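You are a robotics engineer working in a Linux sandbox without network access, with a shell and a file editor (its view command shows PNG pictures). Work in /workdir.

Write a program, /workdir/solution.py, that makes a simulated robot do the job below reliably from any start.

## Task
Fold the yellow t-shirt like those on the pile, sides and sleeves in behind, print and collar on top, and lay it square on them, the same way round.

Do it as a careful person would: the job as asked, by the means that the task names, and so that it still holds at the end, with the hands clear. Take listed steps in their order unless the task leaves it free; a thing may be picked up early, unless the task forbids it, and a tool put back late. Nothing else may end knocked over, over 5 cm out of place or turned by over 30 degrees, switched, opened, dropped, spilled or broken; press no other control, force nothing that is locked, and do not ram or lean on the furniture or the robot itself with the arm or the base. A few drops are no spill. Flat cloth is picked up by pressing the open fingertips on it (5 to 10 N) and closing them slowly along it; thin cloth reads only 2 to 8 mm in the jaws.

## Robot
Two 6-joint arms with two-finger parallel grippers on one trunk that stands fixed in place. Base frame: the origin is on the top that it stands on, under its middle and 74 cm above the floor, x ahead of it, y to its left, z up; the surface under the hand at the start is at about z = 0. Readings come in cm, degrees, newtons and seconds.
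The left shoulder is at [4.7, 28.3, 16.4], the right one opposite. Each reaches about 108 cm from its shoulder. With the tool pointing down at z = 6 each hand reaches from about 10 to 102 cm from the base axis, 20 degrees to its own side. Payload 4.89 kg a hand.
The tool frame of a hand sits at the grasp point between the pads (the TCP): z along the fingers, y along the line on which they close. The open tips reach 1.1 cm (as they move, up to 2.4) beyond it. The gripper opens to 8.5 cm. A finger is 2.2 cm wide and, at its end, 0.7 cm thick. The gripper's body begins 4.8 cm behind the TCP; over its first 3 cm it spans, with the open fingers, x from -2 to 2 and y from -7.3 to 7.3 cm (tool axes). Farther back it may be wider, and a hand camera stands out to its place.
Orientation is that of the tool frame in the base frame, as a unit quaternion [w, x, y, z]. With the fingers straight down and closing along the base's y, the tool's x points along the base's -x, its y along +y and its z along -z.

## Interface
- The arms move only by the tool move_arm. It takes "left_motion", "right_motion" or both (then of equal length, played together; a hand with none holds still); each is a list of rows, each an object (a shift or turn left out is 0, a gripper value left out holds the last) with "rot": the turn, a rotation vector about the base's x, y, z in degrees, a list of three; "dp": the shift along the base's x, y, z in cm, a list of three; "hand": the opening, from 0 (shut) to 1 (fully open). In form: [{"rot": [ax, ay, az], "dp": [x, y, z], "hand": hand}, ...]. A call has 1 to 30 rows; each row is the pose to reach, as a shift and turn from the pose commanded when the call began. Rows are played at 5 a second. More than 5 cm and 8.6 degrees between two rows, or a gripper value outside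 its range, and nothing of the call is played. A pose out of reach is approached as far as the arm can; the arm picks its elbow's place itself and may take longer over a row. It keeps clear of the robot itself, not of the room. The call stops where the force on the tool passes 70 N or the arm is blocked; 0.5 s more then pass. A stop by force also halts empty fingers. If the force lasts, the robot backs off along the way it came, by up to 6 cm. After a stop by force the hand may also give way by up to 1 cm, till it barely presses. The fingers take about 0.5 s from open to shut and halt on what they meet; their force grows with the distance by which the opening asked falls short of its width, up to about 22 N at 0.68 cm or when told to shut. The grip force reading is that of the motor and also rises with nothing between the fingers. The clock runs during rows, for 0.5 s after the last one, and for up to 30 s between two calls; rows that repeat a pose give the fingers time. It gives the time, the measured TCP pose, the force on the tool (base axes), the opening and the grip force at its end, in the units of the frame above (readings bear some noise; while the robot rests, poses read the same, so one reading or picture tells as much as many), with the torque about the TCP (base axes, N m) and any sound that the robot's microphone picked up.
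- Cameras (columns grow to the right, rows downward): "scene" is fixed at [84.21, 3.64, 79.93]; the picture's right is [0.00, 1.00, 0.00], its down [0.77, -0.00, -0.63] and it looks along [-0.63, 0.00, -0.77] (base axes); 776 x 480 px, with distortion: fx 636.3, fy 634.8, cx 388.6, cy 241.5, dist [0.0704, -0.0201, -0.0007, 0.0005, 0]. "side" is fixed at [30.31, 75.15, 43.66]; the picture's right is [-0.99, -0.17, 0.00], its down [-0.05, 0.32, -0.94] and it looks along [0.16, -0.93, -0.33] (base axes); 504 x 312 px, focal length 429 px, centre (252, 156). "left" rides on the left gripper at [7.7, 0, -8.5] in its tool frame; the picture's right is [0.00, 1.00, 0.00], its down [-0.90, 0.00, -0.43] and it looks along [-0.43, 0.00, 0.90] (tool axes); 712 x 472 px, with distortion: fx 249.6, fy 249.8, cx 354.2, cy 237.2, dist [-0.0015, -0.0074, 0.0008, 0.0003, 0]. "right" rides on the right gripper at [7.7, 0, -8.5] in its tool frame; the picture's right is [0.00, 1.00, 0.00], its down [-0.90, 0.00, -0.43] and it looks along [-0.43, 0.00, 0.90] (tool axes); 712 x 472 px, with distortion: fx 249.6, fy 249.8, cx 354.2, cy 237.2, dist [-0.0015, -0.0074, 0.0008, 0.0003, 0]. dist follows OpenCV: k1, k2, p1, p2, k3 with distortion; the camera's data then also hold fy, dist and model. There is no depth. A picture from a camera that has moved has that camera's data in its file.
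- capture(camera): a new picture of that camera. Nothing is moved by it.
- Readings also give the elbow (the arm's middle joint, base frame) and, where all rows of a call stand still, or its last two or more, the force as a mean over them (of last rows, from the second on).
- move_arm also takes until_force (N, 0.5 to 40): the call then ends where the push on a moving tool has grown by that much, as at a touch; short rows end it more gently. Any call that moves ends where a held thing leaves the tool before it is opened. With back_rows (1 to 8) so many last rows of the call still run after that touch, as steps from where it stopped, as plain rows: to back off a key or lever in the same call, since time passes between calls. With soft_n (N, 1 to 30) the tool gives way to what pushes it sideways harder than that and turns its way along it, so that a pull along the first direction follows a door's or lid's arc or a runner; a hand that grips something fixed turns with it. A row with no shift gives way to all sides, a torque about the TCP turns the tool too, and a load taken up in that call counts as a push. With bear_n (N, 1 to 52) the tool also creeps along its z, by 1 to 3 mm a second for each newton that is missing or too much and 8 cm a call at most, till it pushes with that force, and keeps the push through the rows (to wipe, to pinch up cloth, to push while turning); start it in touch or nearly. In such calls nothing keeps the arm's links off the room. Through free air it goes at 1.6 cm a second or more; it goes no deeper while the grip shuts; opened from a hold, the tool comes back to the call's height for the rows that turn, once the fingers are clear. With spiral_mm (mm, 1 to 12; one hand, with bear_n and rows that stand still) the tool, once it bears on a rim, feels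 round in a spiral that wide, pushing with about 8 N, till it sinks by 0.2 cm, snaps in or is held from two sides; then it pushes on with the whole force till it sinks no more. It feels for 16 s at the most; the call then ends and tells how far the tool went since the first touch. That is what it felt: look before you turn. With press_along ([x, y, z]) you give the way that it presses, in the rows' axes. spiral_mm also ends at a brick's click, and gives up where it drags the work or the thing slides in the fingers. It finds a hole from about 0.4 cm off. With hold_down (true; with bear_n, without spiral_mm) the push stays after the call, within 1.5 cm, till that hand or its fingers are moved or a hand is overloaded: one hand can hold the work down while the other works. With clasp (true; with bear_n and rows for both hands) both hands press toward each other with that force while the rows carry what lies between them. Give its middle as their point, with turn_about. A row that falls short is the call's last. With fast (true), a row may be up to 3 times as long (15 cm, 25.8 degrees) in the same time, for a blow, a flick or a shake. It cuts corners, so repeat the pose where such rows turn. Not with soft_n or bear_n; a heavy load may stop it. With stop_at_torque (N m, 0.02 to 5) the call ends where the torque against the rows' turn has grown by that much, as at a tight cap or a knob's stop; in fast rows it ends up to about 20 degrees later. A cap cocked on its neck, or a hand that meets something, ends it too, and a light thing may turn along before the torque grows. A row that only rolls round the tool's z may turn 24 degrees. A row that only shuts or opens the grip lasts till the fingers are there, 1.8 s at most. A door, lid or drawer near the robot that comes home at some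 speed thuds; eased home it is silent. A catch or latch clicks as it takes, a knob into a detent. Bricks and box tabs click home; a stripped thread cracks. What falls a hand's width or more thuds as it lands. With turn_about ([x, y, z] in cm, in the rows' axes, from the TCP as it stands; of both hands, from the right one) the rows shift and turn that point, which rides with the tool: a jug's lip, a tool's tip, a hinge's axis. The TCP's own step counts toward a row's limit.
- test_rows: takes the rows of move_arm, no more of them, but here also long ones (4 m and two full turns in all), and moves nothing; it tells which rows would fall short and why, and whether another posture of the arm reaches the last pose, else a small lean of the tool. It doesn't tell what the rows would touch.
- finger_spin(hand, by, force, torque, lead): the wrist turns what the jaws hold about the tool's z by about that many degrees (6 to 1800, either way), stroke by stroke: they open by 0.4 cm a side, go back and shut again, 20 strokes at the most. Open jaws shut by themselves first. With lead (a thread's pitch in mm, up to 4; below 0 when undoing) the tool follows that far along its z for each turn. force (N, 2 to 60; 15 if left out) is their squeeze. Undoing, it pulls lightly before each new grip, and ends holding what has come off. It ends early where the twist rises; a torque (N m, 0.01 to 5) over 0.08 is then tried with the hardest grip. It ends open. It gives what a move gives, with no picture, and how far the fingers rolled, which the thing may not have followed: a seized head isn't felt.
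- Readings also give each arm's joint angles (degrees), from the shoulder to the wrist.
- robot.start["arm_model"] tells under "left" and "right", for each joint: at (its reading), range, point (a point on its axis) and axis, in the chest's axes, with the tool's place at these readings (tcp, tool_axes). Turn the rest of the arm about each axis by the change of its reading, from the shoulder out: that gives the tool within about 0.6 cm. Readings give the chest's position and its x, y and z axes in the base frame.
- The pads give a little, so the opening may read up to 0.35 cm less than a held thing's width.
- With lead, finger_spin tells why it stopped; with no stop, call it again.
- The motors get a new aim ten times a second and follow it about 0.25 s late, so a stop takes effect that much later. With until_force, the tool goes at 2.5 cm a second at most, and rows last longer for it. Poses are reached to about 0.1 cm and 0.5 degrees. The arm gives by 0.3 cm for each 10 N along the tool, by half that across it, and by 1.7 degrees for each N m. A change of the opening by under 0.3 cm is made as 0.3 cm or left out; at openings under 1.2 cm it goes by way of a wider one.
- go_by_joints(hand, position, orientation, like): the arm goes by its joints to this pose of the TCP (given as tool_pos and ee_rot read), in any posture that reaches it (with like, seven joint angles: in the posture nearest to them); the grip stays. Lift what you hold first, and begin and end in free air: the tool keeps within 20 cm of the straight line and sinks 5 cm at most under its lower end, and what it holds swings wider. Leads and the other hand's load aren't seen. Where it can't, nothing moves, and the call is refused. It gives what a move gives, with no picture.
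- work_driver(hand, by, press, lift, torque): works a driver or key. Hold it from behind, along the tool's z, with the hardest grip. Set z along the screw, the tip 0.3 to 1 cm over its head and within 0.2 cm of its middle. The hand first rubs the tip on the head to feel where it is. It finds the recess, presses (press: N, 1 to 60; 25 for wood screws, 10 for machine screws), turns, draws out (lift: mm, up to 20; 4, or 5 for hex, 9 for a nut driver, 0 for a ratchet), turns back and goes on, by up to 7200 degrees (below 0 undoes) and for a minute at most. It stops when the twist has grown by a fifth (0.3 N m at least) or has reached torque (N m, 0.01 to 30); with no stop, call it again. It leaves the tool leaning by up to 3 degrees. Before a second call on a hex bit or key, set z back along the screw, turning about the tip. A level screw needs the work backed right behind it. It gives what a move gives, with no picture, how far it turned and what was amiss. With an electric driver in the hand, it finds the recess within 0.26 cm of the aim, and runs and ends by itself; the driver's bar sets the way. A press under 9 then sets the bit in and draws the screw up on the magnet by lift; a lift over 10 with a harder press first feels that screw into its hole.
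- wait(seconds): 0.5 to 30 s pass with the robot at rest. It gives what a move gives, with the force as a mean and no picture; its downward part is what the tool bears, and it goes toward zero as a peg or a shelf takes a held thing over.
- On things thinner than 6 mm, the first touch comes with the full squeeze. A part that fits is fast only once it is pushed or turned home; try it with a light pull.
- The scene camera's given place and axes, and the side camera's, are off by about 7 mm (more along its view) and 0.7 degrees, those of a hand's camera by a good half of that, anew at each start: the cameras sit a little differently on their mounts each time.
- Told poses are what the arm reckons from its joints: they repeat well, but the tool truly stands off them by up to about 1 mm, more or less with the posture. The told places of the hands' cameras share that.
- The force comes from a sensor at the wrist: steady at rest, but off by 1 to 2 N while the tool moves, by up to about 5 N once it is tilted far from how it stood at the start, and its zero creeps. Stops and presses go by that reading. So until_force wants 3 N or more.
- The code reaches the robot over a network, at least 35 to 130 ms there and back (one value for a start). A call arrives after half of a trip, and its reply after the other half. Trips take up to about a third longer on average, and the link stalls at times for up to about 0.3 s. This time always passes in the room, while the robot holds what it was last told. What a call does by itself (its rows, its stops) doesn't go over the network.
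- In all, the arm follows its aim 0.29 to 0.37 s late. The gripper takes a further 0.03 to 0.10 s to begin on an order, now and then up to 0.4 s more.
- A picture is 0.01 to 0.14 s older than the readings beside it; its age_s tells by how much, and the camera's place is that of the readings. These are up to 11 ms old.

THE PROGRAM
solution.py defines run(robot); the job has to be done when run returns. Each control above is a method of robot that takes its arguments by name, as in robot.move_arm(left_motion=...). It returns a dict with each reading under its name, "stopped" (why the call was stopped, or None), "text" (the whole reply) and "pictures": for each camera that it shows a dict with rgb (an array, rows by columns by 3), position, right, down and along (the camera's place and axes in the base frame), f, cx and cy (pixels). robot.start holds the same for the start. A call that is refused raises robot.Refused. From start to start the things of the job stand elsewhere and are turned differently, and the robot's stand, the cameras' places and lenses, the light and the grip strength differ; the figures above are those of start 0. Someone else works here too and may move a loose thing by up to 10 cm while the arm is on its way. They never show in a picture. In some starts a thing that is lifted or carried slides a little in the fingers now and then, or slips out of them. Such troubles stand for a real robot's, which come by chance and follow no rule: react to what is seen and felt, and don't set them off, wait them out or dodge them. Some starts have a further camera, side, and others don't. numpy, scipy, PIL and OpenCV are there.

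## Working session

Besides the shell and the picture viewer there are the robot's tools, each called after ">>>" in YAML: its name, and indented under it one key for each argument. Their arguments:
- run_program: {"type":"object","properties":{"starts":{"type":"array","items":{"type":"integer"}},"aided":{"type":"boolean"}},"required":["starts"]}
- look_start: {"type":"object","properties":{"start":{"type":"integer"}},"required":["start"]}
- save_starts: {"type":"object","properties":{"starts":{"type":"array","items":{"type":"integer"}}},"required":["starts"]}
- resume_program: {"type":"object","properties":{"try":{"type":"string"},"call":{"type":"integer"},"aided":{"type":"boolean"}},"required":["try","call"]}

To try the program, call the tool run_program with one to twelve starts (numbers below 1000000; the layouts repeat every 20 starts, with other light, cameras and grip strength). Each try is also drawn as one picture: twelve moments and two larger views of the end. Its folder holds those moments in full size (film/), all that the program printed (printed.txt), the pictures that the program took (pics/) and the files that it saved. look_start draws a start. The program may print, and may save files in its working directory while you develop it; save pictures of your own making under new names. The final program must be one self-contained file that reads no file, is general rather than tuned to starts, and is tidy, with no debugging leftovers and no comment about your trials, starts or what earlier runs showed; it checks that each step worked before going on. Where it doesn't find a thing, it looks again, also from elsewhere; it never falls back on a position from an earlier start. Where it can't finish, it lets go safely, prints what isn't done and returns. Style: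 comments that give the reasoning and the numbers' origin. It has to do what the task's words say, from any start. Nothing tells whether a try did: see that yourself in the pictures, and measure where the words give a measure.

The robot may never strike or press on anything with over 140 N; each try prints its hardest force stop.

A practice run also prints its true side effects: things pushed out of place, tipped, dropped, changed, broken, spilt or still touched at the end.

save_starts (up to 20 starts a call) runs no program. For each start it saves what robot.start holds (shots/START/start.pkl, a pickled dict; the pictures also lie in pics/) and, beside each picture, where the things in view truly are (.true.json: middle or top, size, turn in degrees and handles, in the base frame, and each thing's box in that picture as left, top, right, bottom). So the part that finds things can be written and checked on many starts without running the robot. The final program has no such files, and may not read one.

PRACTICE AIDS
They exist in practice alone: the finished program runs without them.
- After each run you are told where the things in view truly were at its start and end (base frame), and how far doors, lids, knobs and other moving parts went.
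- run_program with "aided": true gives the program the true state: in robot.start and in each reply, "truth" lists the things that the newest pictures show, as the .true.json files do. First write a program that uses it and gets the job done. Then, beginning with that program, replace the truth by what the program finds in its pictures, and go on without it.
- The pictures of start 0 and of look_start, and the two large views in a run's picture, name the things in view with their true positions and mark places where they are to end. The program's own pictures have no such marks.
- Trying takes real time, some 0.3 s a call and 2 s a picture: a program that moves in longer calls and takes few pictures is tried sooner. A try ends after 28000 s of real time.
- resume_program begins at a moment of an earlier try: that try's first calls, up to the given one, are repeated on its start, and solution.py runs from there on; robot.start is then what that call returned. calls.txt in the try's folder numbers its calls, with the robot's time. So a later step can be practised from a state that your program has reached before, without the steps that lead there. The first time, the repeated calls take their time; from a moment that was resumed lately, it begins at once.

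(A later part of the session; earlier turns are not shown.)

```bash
        for pictures in self.look_outs():
            places = []
            for picture in pictures:
                view = TopView(picture, PILE.top, cell=0.5)
                view.erase(shirt, 3.)
                places += [(view.on_table(patch), view.xy[patch].mean(0)) for patch in view.patches()]
            for in_sight, place in sorted(places, key=lambda found: -found[0])[:2]:
                try:
                    if in_sight > 0.3:
                        return self.see_box(Frame(place, 0), PILE, shirt)
                except Trouble:
                    continue
        raise Trouble('no pile is in sight')

    def moved_away(self, cloth):
        """Whether the hands' cameras show bare table where the cloth should lie."""
        points, outward = cloth.rim
        inside = cloth.frame(*(points - 2 * outward).T)
        views = [TopView(picture, 0., cloth.frame.origin, 32, 0.4) for picture in self.pictures_from(*HANDS)]
        return np.mean(np.min([view.sample(view.vote, inside) for view in views], axis=0) < -0.9) > 0.12
E
cat > dev/job.py <<'E'


# ---------------------------------------------------------------- plans for the hands

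def bite(edge, inward, yaw, inset, tilt=0.):
    """The open and the shut pose of a pinch at an edge.

    The inner finger stays where it lands, and the outer one scoops the edge up to it from
    0.8 cm outside. A tilt keeps the inner finger above a thick bundle. Open tips fall short
    of shut ones, by 1.3 cm at the full opening.
    """
    opening = min(8.4, (inset + 0.8) / cosd(tilt))
    short = 1.3 * (opening / JAWS) ** 3
    wide = pose(edge + inward * (opening / 2 * cosd(tilt) - 0.8 + short * sind(tilt)),
                (opening / 2 + 0.7) * sind(tilt) - short * cosd(tilt), yaw, inward * tilt, opening)
    shut = pose(edge + inward * ((opening - 0.25) * cosd(tilt) - 0.8), 0.95 * sind(tilt), yaw, inward * tilt)
    return wide, shut


def withdrawal(p, back, upright):
    """Opens a leaning hand about its lower finger, and swings that out from under the cloth.

    A finger that got into a sleeve or the hem sheds it only when the hand turns upright.
    """
    across = unit(p[YAW] + 90)
    tilt, out = abs(p[LEAN] @ across), -np.sign(p[LEAN] @ across) * across
    opened = altered(p, rise=0.45 * 2.9 * sind(tilt), opening=2.9)
    shift = out * back * sind(tilt + 20)
    clear = altered(opened, shift, back * cosd(tilt + 20), lean=p[LEAN] + 2.2 * shift)      # the wrist stays put
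    raised = altered(clear, out, 2., lean=clear[LEAN] + (-across * (clear[LEAN] @ across) if upright else 2.2 * out))
    return np.array([p + (opened - p) / 3, p + (opened - p) * 2 / 3, opened, opened, (opened + clear) / 2, clear,
                     raised, raised, altered(raised, z=max(HOVER, raised[Z] + 3))])


class Plan:
    """A pinch for each hand, the legs of the way that follows it, and the letting go.

    thickness is the least that the jaws read with all layers in them, step the length of a row.
    """

    def __init__(self, bites, legs, thickness=0.15, step=4., back=4., upright=True):
        self.bites, self.legs = bites, legs
        self.thickness, self.step, self.back, self.upright = thickness, step, back, upright

    def ways(self):
        return {hand: np.vstack([self.bites[hand], *(leg[hand] for leg in self.legs),
                                 withdrawal(self.legs[-1][hand][-1], self.back, self.upright)[-4:]]) for hand in HANDS}

    def room(self, arms):
        return arms.room({hand: np.vstack([way[:1], way[1:-4:3], way[-5:]]) for hand, way in self.ways().items()})

    def finish(self, arms):
        """Works out what was left open while places were compared."""


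def side_plan(shirt, side, fold):
    """One hand takes the sleeve's end and the other the hem's corner over the fold line.

    The arcs are flatter than the cloth is long, so that they don't pull on the body. The hands
    end leaning the way they came, which lays the pinched edges flat, and away from each other.
    """
    sleeve, hem = HANDS if side > 0 else HANDS[::-1]
    slant = 31       # of the sleeve, whose end has its middle near (7.8, 22.5)
    bites = {sleeve: bite(shirt(7.8, side * 22.5), -unit(shirt.yaw + side * (90 + slant)), shirt.yaw + side * slant, 2.9),
             hem: bite(shirt(HEM + 2.5, side * BODY), -side * shirt.v, shirt.yaw, 2.7)}
    way = {}
    for hand, loop, arch in ((sleeve, 1.8, 0.5), (hem, 1.0, 0.9)):      # loop is the cloth that the bend takes
        u, v = shirt.local(bites[hand][1]) * [1, side]
        radius = v - fold - loop / 2
        way[hand] = []
        for t in np.linspace(0, 1, 15)[1:]:
            yaw = shirt.yaw + (hand == sleeve) * side * slant * (1 - 2 * t)
            lean = t * (40 * side * unit(yaw + 90) - (hand == sleeve) * 15 * shirt.u)
            way[hand].append(pose(shirt(u, side * (v - radius * (1 - cosd(180 * t)))),
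                                  0.2 + arch * (radius + 1) * sind(180 * t) + 1.3 * t, yaw, lean))
    return Plan(bites, [way])


def half_plan(strip, length):
    """Both hands take the hem to just short of the shoulders, so that it won't show from the front."""
    hem = strip.moved(-length / 2)
    bites = {hand: bite(hem(0, SIDE[hand] * 6.5), hem.u, hem.yaw - SIDE[hand] * 90, 3.) for hand in HANDS}
    way = {}
    for hand, (_, shut) in bites.items():
        u, v = hem.local(shut)
        radius = (32.2 - u) / 2      # 38 cm, less the 3 in the fingers and what the thick bend takes
        way[hand] = [pose(hem(u + radius * (1 - cosd(180 * t)), v), 0.2 + 0.8 * radius * sind(180 * t) + 2 * t,
                          shut[YAW], -30 * t * hem.u) for t in np.linspace(0, 1, 23)[1:]]
    return Plan(bites, [way])


def flip_plan(bundle, length):
    """Lifts the bundle by its shoulders till it hangs, and lays it down the other way.

    The pinch is deep enough to take in the hem as well, so that no layer can fall out.
    """
    inset, spread = 6.5, 7.
    fold = bundle.moved(length / 2, turn=180)      # where the folded edge will lie
    bites = {hand: bite(fold(-0.6, SIDE[hand] * spread), fold.u, fold.yaw - SIDE[hand] * 90, inset, 25) for hand in HANDS}
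    hang = length + 0.6 - 0.75 * inset
    lift, across, lay = {}, {}, {}
    for hand, (_, shut) in bites.items():
        lift[hand] = [pose(shut[:2] + 0.6 * hang * (1 - cosd(a)) * fold.u, shut[Z] + (hang + 3 - shut[Z]) * sind(a),
                           shut[YAW], shut[LEAN] * (1 - a / 90)) for a in np.linspace(0, 90, 11)[1:]]
        # Touching down 2 cm early and dragging that far draws the lower end straight.
        lay[hand] = [pose(fold((hang + 2) * sind(a) - 2, SIDE[hand] * spread), 1.2 + (hang - 1.7) * cosd(a),
                          shut[YAW], -40 * a / 90 * fold.u) for a in np.linspace(0, 90, 17)]
        across[hand] = [altered(lay[hand][0], z=hang + 3)]
    return Plan(bites, [lift, across, lay], thickness=0.4, step=3., back=4.5)


# How a hand holds an edge of the bundle: its lean inward, its lean along that edge, and
# its twist (with 180 the camera is on the other side). About 40 degrees inward keeps the
# edge flattest; the others are for piles that leave no room for that.
Hold = namedtuple('Hold', 'inward along twist')
HOLDS = [Hold(*values) for values in itertools.product((50, 40, 30, 20, 10), range(-36, 37, 12), (0, 180))]
# The holds of both hands. With no turn they are at the bundle's sides, else at its ends.
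Grip = namedtuple('Grip', 'turn left right')
BITE = 4.        # how far in the bundle is pinched for carrying


def awkwardness(hold):
    return (40 - hold.inward) ** 2 + hold.along ** 2 + hold.twist / 10


def holding(frame, turn, span, z, hand, hold):
    """The pose of one hand on a bundle. A hold a little toward the collar keeps that end from sagging."""
    frame = frame.moved(0 if turn else 1.2, turn=turn)
    return pose(frame(0, SIDE[hand] * (span / 2 - BITE + 0.2)), z, frame.yaw + hold.twist,
                -SIDE[hand] * hold.inward * frame.v - hold.along * frame.u)


def laying(pile, frame, turn, span, hand, hold):
    """Over the pile and down on it. The hands part by 0.9 cm each, which draws the bundle smooth."""
    return [holding(frame, turn, span, pile.top + 7, hand, hold),
            holding(frame, turn, span + 1.8, pile.top + 1.2, hand, hold)]


class CarryPlan(Plan):
    """Both hands take the bundle by opposite edges, and carry it level onto the pile.

    On the way, the bundle's state is its x, y, z and yaw, and the two leans of each hand.
    """

    def __init__(self, frame, bundle, pile, grip):
        self.grip, self.span = grip, bundle.length if grip.turn else bundle.width
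        goal = frame.toward(pile.frame, 1)
        self.ends = [np.r_[frame.origin, pile.top + 7, frame.yaw, 40, 0, 40, 0],
                     np.r_[goal.origin, pile.top + 7, goal.yaw, grip.left[:2], grip.right[:2]]]
        edges = frame.moved(0 if grip.turn else 1.2, turn=grip.turn)
        holds = dict(zip(HANDS, grip[1:]))
        bites = {hand: bite(edges(0, SIDE[hand] * self.span / 2), -SIDE[hand] * edges.v, edges.yaw + hold.twist, BITE, 35)
                 for hand, hold in holds.items()}
        lay = {hand: laying(pile, goal, grip.turn, self.span, hand, hold)[1:] for hand, hold in holds.items()}
        super().__init__(bites, [self.poses(self.ends[:1]), self.along(self.ends), lay],
                         thickness=0.55, step=2.5, upright=False)

    def poses(self, states):
        return {hand: np.array([holding(Frame(s, s[3]), self.grip.turn, self.span, s[2], hand, Hold(*s[k:k + 2], hold.twist))
                                for s in states]) for hand, hold, k in zip(HANDS, self.grip[1:], (4, 6))}

    def along(self, stops):
        return self.poses(np.vstack([np.linspace(a, b, 2 + int(max(np.linalg.norm((b - a)[:3]) / 4.5, abs(b - a)[3:].max() / 7)))[1:]
                                     for a, b in zip(stops, stops[1:])]))

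    def room(self, arms):
        """At the two ends only, since there are many ways between; but none spares the wrists their turn."""
        ways = self.ways()
        return min(*(arms.room({hand: way[part] for hand, way in ways.items()}) for part in (slice(3), slice(-6, None))),
                   *(arms.arm[hand].spin_room(arms.arm[hand].posture(way)[4]) for hand, way in ways.items()))

    def finish(self, arms):
        need = min(1.5, *(arms.room(self.poses([end]), loaded=True) - 0.3 for end in self.ends))

        def nearby(state):
            state = state + arms.dice.normal(0, [8, 8, 3, 15, 8, 12, 8, 12]) * arms.dice.random()
            return np.r_[state[:2], np.clip(state[2], self.ends[0][2], 25), state[3], np.clip(state[4:], [10, -40] * 2, [55, 40] * 2)]

        self.legs[1] = self.along(find_way(*self.ends, nearby, lambda a, b: arms.room(self.along([a, b]), loaded=True) >= need,
                                           arms.dice))


def drag_ways(cloth, goal, mirror):
    """Two open hands press on opposite corners of the body, which keeps all of it flat."""
    frames = [cloth.frame.toward(goal, share) for share in np.linspace(0, 1, 9)]
    z = -1. if min(cloth.sides) == BODY else -0.5      # fully open tips end 1.3 higher
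    return {hand: np.array([pose(f(10 * SIDE[hand] * mirror - 1, SIDE[hand] * (side - 5.5)), z, f.yaw - 45 * mirror, opening=JAWS)
                            for f in frames]) for hand, side in zip(HANDS, cloth.sides)}


def spin_ways(bundle, goal, turn, base, aside):
    """The open right hand presses on a bundle's middle, and turns as far to either side of straight ahead."""
    yaw = heading(bundle.origin - base[:2]) - turn / 2
    return {'left': np.tile(aside, (9, 1)),
            'right': np.linspace(pose(bundle.origin, -0.4, yaw, opening=JAWS), pose(goal.origin, -0.4, yaw + turn, opening=JAWS), 9)}


# ---------------------------------------------------------------- touching the cloth

class Hands:
    """Presses on the cloth, slides it, pinches it and takes it along a plan."""

    def __init__(self, arms, eyes):
        self.arms, self.eyes = arms, eyes

    def nearest(self, ways):
        return int(np.argmin(sum(np.linalg.norm((np.atleast_2d(way) - self.arms.now(hand))[:, :3], axis=1)
                                 for hand, way in ways.items())))

    def go(self, ways, step=4., **options):
        """A move with nothing to keep hold of: cloth that parts from the fingers is no reason to end it."""
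        for _ in range(4):
            try:
                return self.arms.move(ways, step, **options)
            except Slip:
                ways = {hand: np.atleast_2d(way)[self.nearest(ways):] for hand, way in ways.items()}
        raise Trouble('the hands are caught in the cloth')

    def press(self, poses, force):
        """Brings the open fingertips down till they bear on the cloth. Gives the options that keep that up."""
        arms = self.arms
        self.go({hand: altered(p, rise=0.7) for hand, p in poses.items()}, 2.)
        # The force reads up to a few newtons in free air, most of all with the hand tilted.
        idle = {hand: arms.push(hand) for hand in poses}
        bearing = {'bear_n': force + float(np.clip(max(idle.values()), 0, 3)), 'press_along': [0, 0, -1]}
        for _ in range(4):
            self.go({hand: [p] * 4 for hand, p in poses.items()}, **bearing)
            light = [hand for hand in poses if arms.push(hand) - idle[hand] < 3.5]
            if not light:
                return bearing
            poses = {hand: altered(p, z=arms.now(hand)[Z] - 0.25 * (hand in light)) for hand, p in poses.items()}
        raise Trouble("the fingers don't get down to the cloth")

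    def slide(self, cloth, ways):
        """The fingers hold cloth better than the table does, so it goes along with them."""
        self.arms.travel({hand: altered(way[0], z=max(way[0, Z], 5)) for hand, way in ways.items()})
        if self.eyes.moved_away(cloth):
            return False
        ways = {hand: way for hand, way in ways.items() if way[0, Z] < HOVER}
        bearing = self.press({hand: way[0] for hand, way in ways.items()}, 6 if len(ways) == 2 else 8)
        for part in (slice(1, 5), slice(5, None)):
            self.go({hand: [altered(p, z=self.arms.now(hand)[Z]) for p in way[part]] for hand, way in ways.items()}, 2., **bearing)
        self.go({hand: altered(self.arms.now(hand), z=HOVER) for hand in ways})
        return True

    def pinch(self, plan):
        """Tells whether both hands have the cloth."""
        bearing = self.press({hand: wide for hand, (wide, _) in plan.bites.items()}, 7)
        shares = np.minimum(np.arange(1, 11) / 8, 1)[:, None]      # slowly, and two more rows for the jaws' lag
        self.go({hand: altered(wide, z=self.arms.now(hand)[Z]) + shares * (shut - wide)
                 for hand, (wide, shut) in plan.bites.items()}, **bearing)
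        return min(self.arms.width(hand) for hand in HANDS) >= plan.thickness

    def put_back(self, plan, gone):
        """Retraces the legs gone so far, and undoes the pinch."""
        self.go({hand: [p for leg in gone for p in leg[hand]][::-1] + [altered(shut, rise=0.3), altered(wide, rise=0.3),
                                                                      altered(wide, rise=5)]
                 for hand, (wide, shut) in plan.bites.items()}, plan.step)

    def handle(self, plan, target=None):
        """Plays a plan from over its pinch. Tells whether the cloth got to its end; if not, it is put back.

        target is what it is to be laid on, which has to be in its place before the last leg.
        """
        gone = []
        if not self.pinch(plan):
            self.put_back(plan, gone)
            return False
        for leg in plan.legs:
            last = leg is plan.legs[-1]
            if last and target and self.eyes.moved_away(target):
                self.put_back(plan, gone)
                return False
            try:
                self.arms.move(leg, plan.step)
            except Trouble as trouble:
                k = self.nearest(leg)
                if not (last and isinstance(trouble, Slip) and k >= 0.6 * (len(leg['left']) - 1)):
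                    self.put_back(plan, gone + [{hand: leg[hand][:k] for hand in HANDS}])
                    return False
                self.go({hand: leg[hand][k:] for hand in HANDS}, plan.step)      # this late it falls into place
            gone.append(leg)
        self.go({hand: withdrawal(self.arms.now(hand), plan.back, plan.upright) for hand in HANDS}, 2.5)
        return True

    def retreat(self):
        """Opens the hands where they are, and lifts them clear."""
        for hand in HANDS:
            opened = altered(self.arms.now(hand), opening=max(3., self.arms.asked[hand]))
            try:
                self.go({hand: [opened] * 3 + [altered(opened, z=max(opened[Z], 18))]})
            except (Trouble, self.arms.robot.Refused) as trouble:
                print(f"The {hand} hand couldn't be lifted clear: {trouble}")


# ---------------------------------------------------------------- the job

# Places for the cloth's middle that both hands may reach, with the collar away from the robot.
PLACES = [Frame((x, y), yaw) for x in range(21, 61, 3) for y in range(-21, 40, 3) for yaw in range(-80, 81, 8)]


class Job:
    def __init__(self, robot):
        self.arms = Arms(robot)
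        self.eyes = Eyes(self.arms)
        self.hands = Hands(self.arms, self.eyes)
        self.to_do = ['folding the left side in', 'folding the right side in', 'folding it in half',
                      'turning it over', 'laying it on the pile']

    def slides(self, cloth, goal):
        """The ways to slide the cloth to a goal."""
        if cloth.length > BUNDLE.longest:
            return (drag_ways(cloth, goal, mirror) for mirror in (1, -1))
        short = wrap(goal.yaw - cloth.frame.yaw)
        turns = [short, short - 360 * np.sign(short)][:1 + (abs(short) > 90)]
        return (spin_ways(cloth.frame, goal, turn, self.arms.arm['right'].base, aside) for turn in turns for aside in ASIDE)

    def place_for(self, cloth, plans, turn, enough):
        """The nearest place with room for all these plans, to which the cloth can be slid; and the ways there."""
        frame, rim = cloth.frame, cloth.rim[0, ::2].T
        squeezed = min(self.eyes.floor_room(frame(*rim)) - 0.5, 1.5)      # it may start close to something

        def slide_to(goal):
            return roomiest(self.slides(cloth, goal), lambda ways, _: self.arms.room(ways), 1.)

        def rooms(goal):
            yield self.eyes.floor_room(goal(*rim)) - SAFETY
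            for plan in plans:
                yield plan(goal).room(self.arms)
            # Pressed down as it is, the cloth goes exactly with the hands: a slide needs no room to spare.
            if min(self.eyes.floor_room(frame.toward(goal, t)(*rim)) for t in np.linspace(0, 1, 9)) < squeezed \
                    or slide_to(goal)[1] < 0.3:
                yield -np.inf

        def room(goal, most):
            least = np.inf
            for least in itertools.accumulate(rooms(goal), min):
                if least <= most:
                    break
            return least

        goals = sorted((place.moved(turn=turn) for place in PLACES),
                       key=lambda goal: np.hypot(np.linalg.norm(goal.origin - frame.origin), wrap(goal.yaw - frame.yaw) / 4))
        goal, most = roomiest(goals, room, enough)
        return (goal, slide_to(goal)[0]) if most > 0.3 else None

    def step(self, frame, look, plans_for, turn=0, target=None):
        """Looks at the cloth, makes room if need be and plays the next plan, till that has worked.

        plans_for gives the next plan and those that follow it, each as a function of the cloth's
        frame. One place for all of them saves sliding. The cloth is given back as it lay before.
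        """
        need, slid = 0., False
        for _ in range(7):
            cloth = look(frame)
            frame, plans = cloth.frame, plans_for(cloth, need)[:1 if slid else None]
            rooms = [plan(frame).room(self.arms) for plan in plans]
            if min(rooms) < need:
                place = self.place_for(cloth, plans, turn, need + ENOUGH)
                if not place and rooms[0] < need:
                    place = len(plans) > 1 and self.place_for(cloth, plans[:1], turn, need + ENOUGH)
                    if not place:
                        raise Trouble('there is no room for the arms')
                if place:
                    if self.hands.slide(cloth, place[1]):
                        frame, slid = place[0], True
                    continue
            plan = plans[0](frame)
            plan.finish(self.arms)
            self.arms.travel({hand: altered(wide, rise=5) for hand, (wide, _) in plan.bites.items()})
            if not self.arms.allowed(plan.ways()):
                need = rooms[0] + 0.5
            elif not self.eyes.moved_away(cloth) and self.hands.handle(plan, target and target()):
                self.to_do.pop(0)
                return cloth
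        raise Trouble("the hands don't get a hold of the cloth")

    def grip(self, need):
        """The least awkward grip that leaves room to lay a bundle on the pile."""
        arms, pile = self.arms, self.arms.pile

        def ending(turn, hand, hold):
            over, laid = laying(pile, pile.frame, turn, (pile.length if turn else pile.width) + 1, hand, hold)
            return np.vstack([over, laid, withdrawal(laid, 4., False)[-4::3]])

        def grips():
            for turn in (0, -90, 90):
                ways = {(hand, hold): ending(turn, hand, hold) for hand in HANDS for hold in HOLDS}
                holds = [[hold for hold in HOLDS if arms.room({hand: ways[hand, hold]}) > need] for hand in HANDS]
                for left, right in sorted(itertools.product(*holds), key=lambda pair: sum(map(awkwardness, pair))):
                    yield Grip(turn, left, right), {'left': ways['left', left], 'right': ways['right', right]}

        best, most = roomiest(grips(), lambda option, _: arms.room(option[1]), need + 1.5)
        if most < 0:
            raise Trouble('there is no room for both hands at the pile')
        return best[0]

    def fold(self, frame):
        """Gives the frame where the bundle should lie."""
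        eyes, pile = self.eyes, self.arms.pile
        fold = pile.width / 2 + 0.35      # the pile's rounded sides read that much narrower than they are
        plans = [lambda at: side_plan(at, 1, fold), lambda at: side_plan(at, -1, fold),
                 lambda at: half_plan(at, Shirt.length)]
        shirt = self.step(frame, eyes.see_shirt, lambda *_: plans)
        shirt = self.step(shirt.frame, lambda at: eyes.see_shirt(at, fold), lambda *_: plans[1:])
        strip = self.step(shirt.frame, lambda at: eyes.see_box(at, STRIP, pile),
                          lambda strip, _: [lambda at: half_plan(at, strip.length)])
        return strip.frame.moved(strip.length / 4)

    def turn_over(self, frame):
        """The bundle is spun first, so that it ends with its collar away from the robot, as on the pile."""
        pile, grip = self.arms.pile, self.grip(0.)
        bundle = self.step(frame, lambda at: self.eyes.see_box(at, BUNDLE, pile), lambda bundle, _: [
            lambda at: flip_plan(at, bundle.length), lambda at: CarryPlan(at.moved(turn=180), bundle, pile, grip)], turn=180)
        return bundle.frame.moved(turn=180)

    def lay_on_pile(self, frame):
        arms = self.arms

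        def look(at):
            arms.pile = self.eyes.see_box(arms.pile.frame, PILE)
            return self.eyes.see_box(at, TURNED, arms.pile)

        def plans_for(bundle, need):
            grip = self.grip(need)
            return [lambda at: CarryPlan(at, bundle, arms.pile, grip)]

        self.step(frame, look, plans_for, target=lambda: arms.pile)

    def faults(self):
        """What is amiss with the shirt on the pile, by the task's measures."""
        pile = self.arms.pile
        top = self.eyes.see_box(pile.frame, PILE._replace(name='shirt on the pile', top=pile.top + LAYER))
        growth = np.array([top.length - pile.length, top.width - pile.width])
        checks = {"it doesn't lie square on the pile": abs(wrap(top.frame.yaw - pile.frame.yaw)) > 10
                  or np.max(abs(pile.frame.local(top.frame.origin)) + abs(growth) / 2) > 2.5,
                  "it isn't the size of those on the pile": abs(growth).max() > 2.5,
                  'a part of it sticks out': top.stray > 1.5}
        return [fault for fault, found in checks.items() if found]

    def do(self):
        self.arms.wall = find_wall([TopView(self.arms.robot.start['pictures'][hand], 0.) for hand in HANDS])
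        frame = self.eyes.calibrate(self.eyes.find_shirt())
        self.arms.pile = self.eyes.find_pile(Shirt(frame))
        self.lay_on_pile(self.turn_over(self.fold(frame)))
        return self.faults()


def run(robot):
    job = Job(robot)
    try:
        faults = job.do()
        print('The shirt lies folded on the pile' + (', but ' + ' and '.join(faults) if faults else '') + '.')
    except (Trouble, robot.Refused) as trouble:
        job.hands.retreat()
        print(f'Stopped: {trouble}. Not done: {", ".join(job.to_do) or "a neat fold"}.')
E
cat > dev/dv.py <<'E'


# ---------------------------------------------------------------- DEV
import builtins, time, traceback, sys
np.set_printoptions(precision=2, suppress=True, linewidth=200, legacy='1.25')
_log = open('log.txt', 'w')
def log(*a): builtins.print(*[round(float(x), 2) if isinstance(x, (float, np.floating)) else x for x in a], file=_log, flush=True)
def print(*a): builtins.print(*a); log('PRINT', *a)
def hook(owner, name, after):
    f = getattr(owner, name) if owner else globals()[name]
    def g(*a, **k):
        try: r = f(*a, **k)
        except Trouble as t:
            if name == 'move': after(a, None)
            log('   TROUBLE in', name, t); raise
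        after(a, r); return r
    setattr(owner, name, g) if owner else globals().__setitem__(name, g)
def _move(a, r):
    s = a[0]; l = s.reading; n = sys._getframe(2).f_code.co_name; n = sys._getframe(3).f_code.co_name if n == 'go' else n
    log(f"[{l['time_s']:.1f}] {n}", *[f"| {h[0]} {s.now(h)[:4].round(1)} F{np.array(l[h+'_ft_force'])} w{l[h+'_grip_width']}" for h in HANDS], *[(k, v) for k, v in l.items() if 'out of reach' in k])
    if n == 'handle' and PEEK and sys._getframe(2).f_locals['plan'].thickness > 0.3: s.robot.capture(camera='right')
PEEK = True
TRUTH = []
def tell(tag, F, *values):
    log('   SEE', tag, F.origin, F.yaw, *values)
    for o in TRUTH:
        f = lambda c: np.r_[F.local(c), c[2]].round(1)
        if np.linalg.norm(F.local(o['centre'])) > 15: continue
        if o['name'] == 'yellow t-shirt': log('      true own', *[f(c) for c in o['own_corners']], 'neck', f(o['neck']), 'c', f(o['centre']), 'top', o['top_z'])
        elif 'shirt' in o['name'] and o['centre'][2] > 2: log('      true pile', f(o['centre']), wrap(o['yaw'] + 90 - F.yaw))
hook(Arms, 'move', _move)
hook(Eyes, 'see_shirt', lambda a, r: tell('shirt', r.frame))
hook(Eyes, 'see_box', lambda a, r: tell(a[2].name.replace(' ', '_'), r.frame, r.length, r.width, r.stray, r.fill, r.in_sight))
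hook(Box, '__init__', lambda a, r: (a[0].fill < 0.92 or a[0].in_sight < 0.75) and log('   unclear box', a[0].frame.origin, a[0].length, a[0].width, a[0].fill, a[0].in_sight, a[0].face_up))
hook(None, 'agreement', lambda a, r: log('   agreement', *r))
hook(Eyes, 'calibrate', lambda a, r: log('   error', a[0].error))
hook(Job, 'place_for', lambda a, r: log('   PLACE', len(a[2]), r and (r[0].origin, r[0].yaw)))
hook(Job, 'grip', lambda a, r: log('   grip', r.turn, tuple(r.left), tuple(r.right)))
hook(Arms, 'allowed', lambda a, r: log('   allowed' if r else '   VETO', a[0].room(a[1])))
hook(Hands, 'pinch', lambda a, r: r or log('   POOR PINCH'))
hook(Hands, 'put_back', lambda a, r: log('   PUT BACK'))
_mean = np.mean
def _moved(a, r):
    if r: log('   MOVED')
hook(Eyes, 'moved_away', _moved)
class Spy:
    def __init__(s, r): s.r = r; s.start = r.start; s.Refused = r.Refused
    def __getattr__(s, n):
        def f(**k):
            x = getattr(s.r, n)(**k)
            if n == 'capture' and k['camera'] == 'right' and x.get('truth'): TRUTH[:] = x['truth']
            if n == 'test_rows' and 'fall short' in x['text']: log('   ', x['text'][:400])
            return x
        return f
_run = run
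def run(robot):
    t0 = time.time()
    try:
        globals().get('setup', lambda r: 0)(robot); _run(Spy(robot))
    except Exception: log(traceback.format_exc()[-1200:])
    log('real', time.time() - t0, 'cpu', time.process_time())
E
cat > dev/fake.py <<'E'
import sys,pickle,json,glob,time,traceback,os
for f in ('core','see','job'): exec(open(f'dev/{f}.py').read())
np.set_printoptions(precision=1,suppress=True,linewidth=200,legacy='1.25')
exec(open('dev/piles.py').read())
def layout(s):
    th={}
    for f in glob.glob(f'shots/{s}/pics/*.true.json'):
        for o in json.load(open(f))['things']: th[(o['name'],round(o['centre'][2]))]=o
    sh=[o for k,o in th.items() if k[0]=='yellow t-shirt'][0]
    c=np.array(sh['own_corners'])[:,:2]; hem=(c[0]+c[1])/2
    ps=sorted([o for k,o in th.items() if k[0].startswith('folded')],key=lambda o:o['centre'][2])
    pot=[o['centre'] for k,o in th.items() if 'pot' in k[0]]
    return Frame(hem,heading(np.array(sh['neck'][:2])-hem)).moved(20), (Frame(ps[-1]['centre'],ps[-1]['yaw']+90) if ps else PILES[s]), pot
class Fake:
    Refused=KeyError
    def __init__(s,n): s.start=pickle.load(open(f'shots/{n}/start.pkl','rb')); s.r=dict(s.start,stopped=None); s.rows=0; s.potgap=99
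    def move_arm(s,**k):
        s.r=dict(s.r)
        for h in HANDS:
            m=k.get(h+'_motion')
            if m:
                assert len(m)<=30
                dp=np.array([[0,0,0]]+[r['dp'] for r in m]); R=Rotation.from_rotvec([[0,0,0]]+[r['rot'] for r in m],degrees=True)
                assert np.linalg.norm(np.diff(dp,axis=0),axis=1).max()<5 and np.degrees((R[1:]*R[:-1].inv()).magnitude()).max()<8.6
                w,x,y,z=s.r[h+'_ee_rot']; q=(R[-1]*Rotation.from_quat([x,y,z,w])).as_quat()
                s.r[h+'_ee_rot']=list(q[[3,0,1,2]]); s.r[h+'_tool_pos']=list(s.r[h+'_tool_pos']+dp[-1]); s.r[h+'_grip_width']=max(0.7,m[-1]['hand']*JAWS); n=len(m)
                s.r[h+'_ft_force']=[0,0,k.get('bear_n',0)]
        s.rows+=n+3; return s.r
    def wait(s,seconds): return s.r
    def capture(s,camera): return s.start
    def test_rows(s,**k): return {'text':''}
def box(f,l,w,top):
    b=Box.__new__(Box); b.frame,b.length,b.width,b.top=f,l,w,top; b.stray=0; b.fill=1; return b
class FE(Eyes):
    def keep(s,p): return p
    def find_shirt(s): return s.F
    def calibrate(s,f): s.see_shirt(f,turn=-90); s.see_shirt(f,turn=90); return f
    def find_pile(s,shirt): return s.see_box(s.P,PILE)
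    def moved_away(s,c): return False
    def see_shirt(s,f,fold=None,turn=0): s.look_down(f.origin,f.yaw+turn,46.); return Shirt(f,fold)
    def see_box(s,f,form,other=None):
        s.look_down(f.origin,wrap(2*f.yaw)/2,max(36,form.longest+4)); return box(f,*{STRIP:(38,17.5),BUNDLE:(19.8,17.8),TURNED:(18,17.5)}.get(form,(18.05,16.4)),form.top)
def mk(n,noise=0):
    r=Fake(n); j=Job(r); e=j.eyes; e.F,e.P,j.pot=layout(n); j.r=r
    g=np.random.default_rng(noise)
    if noise: e.P=e.P.moved(*g.normal(0,[.4,.4,1])); e.F=e.F.moved(*g.normal(0,[.4,.4,1]))
    sys.path.insert(0,'dev')
    d=sorted(glob.glob(f'runs/019_start{n}')+glob.glob(f'runs/02[23]_start{n}'))[-1]
    for f in sorted(glob.glob(d+'/pics/*_right.png'))[:7]:
        p=json.load(open(f[:-3]+'json')); p['rgb']=cv2.imread(f)[...,::-1].copy(); e.keep(p)
    e.__class__=FE; j.arms.wall=find_wall([TopView(r.start['pictures'][h],0.) for h in HANDS]); return j
if __name__=='__main__':
  for n in map(int,sys.argv[1:]):
    out=[]; t=time.time(); j=mk(n,int(os.environ.get('NOISE',0)))
    def spy(o,name,f):
        g=getattr(o,name)
        def h(*a,**k): r=g(*a,**k); x=f(a,r); x and out.append(x); return r
        setattr(o,name,h)
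    spy(j,'place_for',lambda a,r:f'slide{len(a[1])} '+(f'{r[0].origin} {wrap(r[0].yaw):.0f}' if r else 'none'))
    spy(j,'grip',lambda a,r:'turning it over' not in j.to_do and f'grip {r.turn} {tuple(r.left)} {tuple(r.right)}')
    spy(j.arms,'allowed',lambda a,r:f'{j.arms.room(a[0]):.1f}')
    def pot(a,r):
        for h,p in a[0].items():
            for c in j.pot[:1]: j.r.potgap=min(j.r.potgap,gap(np.hstack(j.arms.arm[h].posture(p)[:2]),np.array([[[c[0],c[1],z,5.5] for z in (4,9)]])))
    spy(j.arms,'motions',pot)
    try: j.do()
    except Trouble as e: out.append('TROUBLE '+str(e))
    print(n,j.eyes.F.origin,round(j.eyes.F.yaw),'|',' | '.join(out),'| pot',round(j.r.potgap),'rows',j.r.rows,'cpu',round(time.time()-t),flush=True)
E
time sh dev/fk.sh
```

```text
0 [39.1  5.6] 12 | 3.2 | 2.6 | 1.4 | slide2 [45.  3.] 132 | 2.1 | grip 0 (40, 0, 0) (40, 0, 0) | 2.4 | pot 23 rows 706 cpu 5
1 [36.8 14.2] 1 | slide3 [48. 12.] 8 | 4.2 | 3.3 | 1.4 | slide2 [51.  9.] 140 | 2.1 | grip 0 (40, 0, 0) (40, 0, 0) | 6.8 | pot 22 rows 778 cpu 23
2 [46.8 -4.6] 9 | 6.6 | 4.7 | 1.4 | slide2 [45. -6.] 124 | 2.4 | grip 0 (40, 0, 0) (40, 0, 0) | 1.6 | pot 99 rows 711 cpu 5
3 [32.8 -5.9] 2 | slide3 [39. -6.] -8 | 3.1 | 2.5 | 0.6 | slide2 [42.  0.] -124 | 1.5 | grip 0 (30, 12, 180) (40, 12, 0) | 1.5 | pot 19 rows 785 cpu 27
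4 [24.9  7.2] -53 | TROUBLE there is no free way for the arms | pot 33 rows 67 cpu 52
5 [43.9 11.2] -2 | slide3 [48. 12.] 8 | 4.2 | 3.3 | 1.4 | slide2 [48.  3.] -124 | 1.8 | grip 0 (40, 12, 180) (40, 0, 0) | 1.7 | pot 99 rows 803 cpu 54
7 [38.  11.8] 1 | slide3 [42.  6.] -8 | 4.4 | 1.9 | 1.4 | slide2 [45.  6.] -124 | 2.4 | grip 0 (40, 0, 0) (40, 0, 0) | 4.3 | pot 23 rows 765 cpu 12
8 [37.8  1.9] 8 | 2.0 | 0.9 | 1.4 | slide2 [48.  3.] -124 | 1.7 | grip 0 (40, 12, 180) (40, 0, 0) | 1.7 | pot 16 rows 709 cpu 36
9 [31.5 -5.4] 8 | slide3 [39. -3.] 8 | 2.4 | 3.2 | 0.5 | slide2 [45.  3.] -124 | 1.7 | grip 0 (40, 12, 180) (30, 0, 0) | 1.7 | pot 14 rows 793 cpu 36
10 [41.6  3.7] 20 | 4.4 | 3.1 | 1.4 | slide2 [45.  3.] 132 | 2.1 | grip 0 (40, 0, 0) (40, 0, 0) | 6.2 | pot 22 rows 714 cpu 5
6 [28.7  4.1] -68 | slide3 none | slide1 [42. 15.] -8 | 2.0 | slide2 [39. 15.] 32 | 1.1 | 0.6 | slide2 none | slide1 [39.  9.] -116 | 2.0 | grip 0 (40, 0, 0) (40, 0, 0) | slide1 none | TROUBLE there is no room for the arms | pot 12 rows 755 cpu 157
11 [30.  -2.7] -8 | slide3 [39. -3.] 8 | 2.4 | 3.2 | 1.4 | slide2 [45. -6.] 124 | 2.4 | grip 0 (40, 0, 0) (40, 0, 0) | 2.4 | pot 20 rows 771 cpu 17
12 [40.2  9.5] -15 | slide3 [42.  6.] -8 | 4.4 | 1.9 | 1.4 | slide2 [45.  6.] -124 | 2.4 | grip 0 (40, 0, 0) (10, 36, 0) | 3.2 | pot 19 rows 780 cpu 13
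13 [32.1 -3.2] -7 | slide3 [39. -3.] 8 | 2.4 | 3.2 | 1.4 | slide2 [42.  3.] -124 | 2.1 | grip 0 (40, 0, 180) (40, 0, 0) | 2.3 | pot 99 rows 794 cpu 25
14 [30.6 -8.4] 7 | slide3 [42. -9.] -8 | 1.7 | 1.4 | 1.4 | slide2 [48. -3.] -132 | 2.0 | grip 0 (40, 12, 180) (20, 24, 0) | 2.1 | pot 16 rows 818 cpu 10
15 [35.7 -1.4] 1 | slide3 [39. -3.] 8 | 2.5 | 1.7 | 1.4 | slide2 [45. -6.] 124 | 2.4 | grip 0 (40, 0, 0) (40, 0, 0) | 3.2 | pot 19 rows 771 cpu 23
16 [34.9 -6.6] -2 | slide3 [39. -3.] 8 | 2.5 | 3.2 | 1.4 | slide2 [39.  6.] -116 | 1.5 | grip 0 (40, 12, 180) (40, 0, 0) | 1.5 | pot 23 rows 791 cpu 50
17 [35.8  1.5] -12 | 0.8 | 0.0 | 1.0 | slide2 [42.  3.] -124 | 2.1 | grip 0 (40, 12, 180) (40, 0, 0) | 3.0 | pot 22 rows 716 cpu 3
18 [38.8 -4. ] -23 | 1.3 | 1.6 | 1.4 | slide2 [45.  0.] -124 | 1.4 | grip 0 (30, 12, 180) (40, 0, 0) | 1.4 | pot 99 rows 739 cpu 31
19 [43.2 -3.5] -9 | 6.1 | 5.8 | 1.4 | slide2 [51.  0.] -132 | 2.4 | grip 0 (40, 0, 0) (40, 0, 0) | 6.8 | pot 99 rows 711 cpu 4
real	5m35.865s
user	9m42.986s
sys	0m3.589s
```

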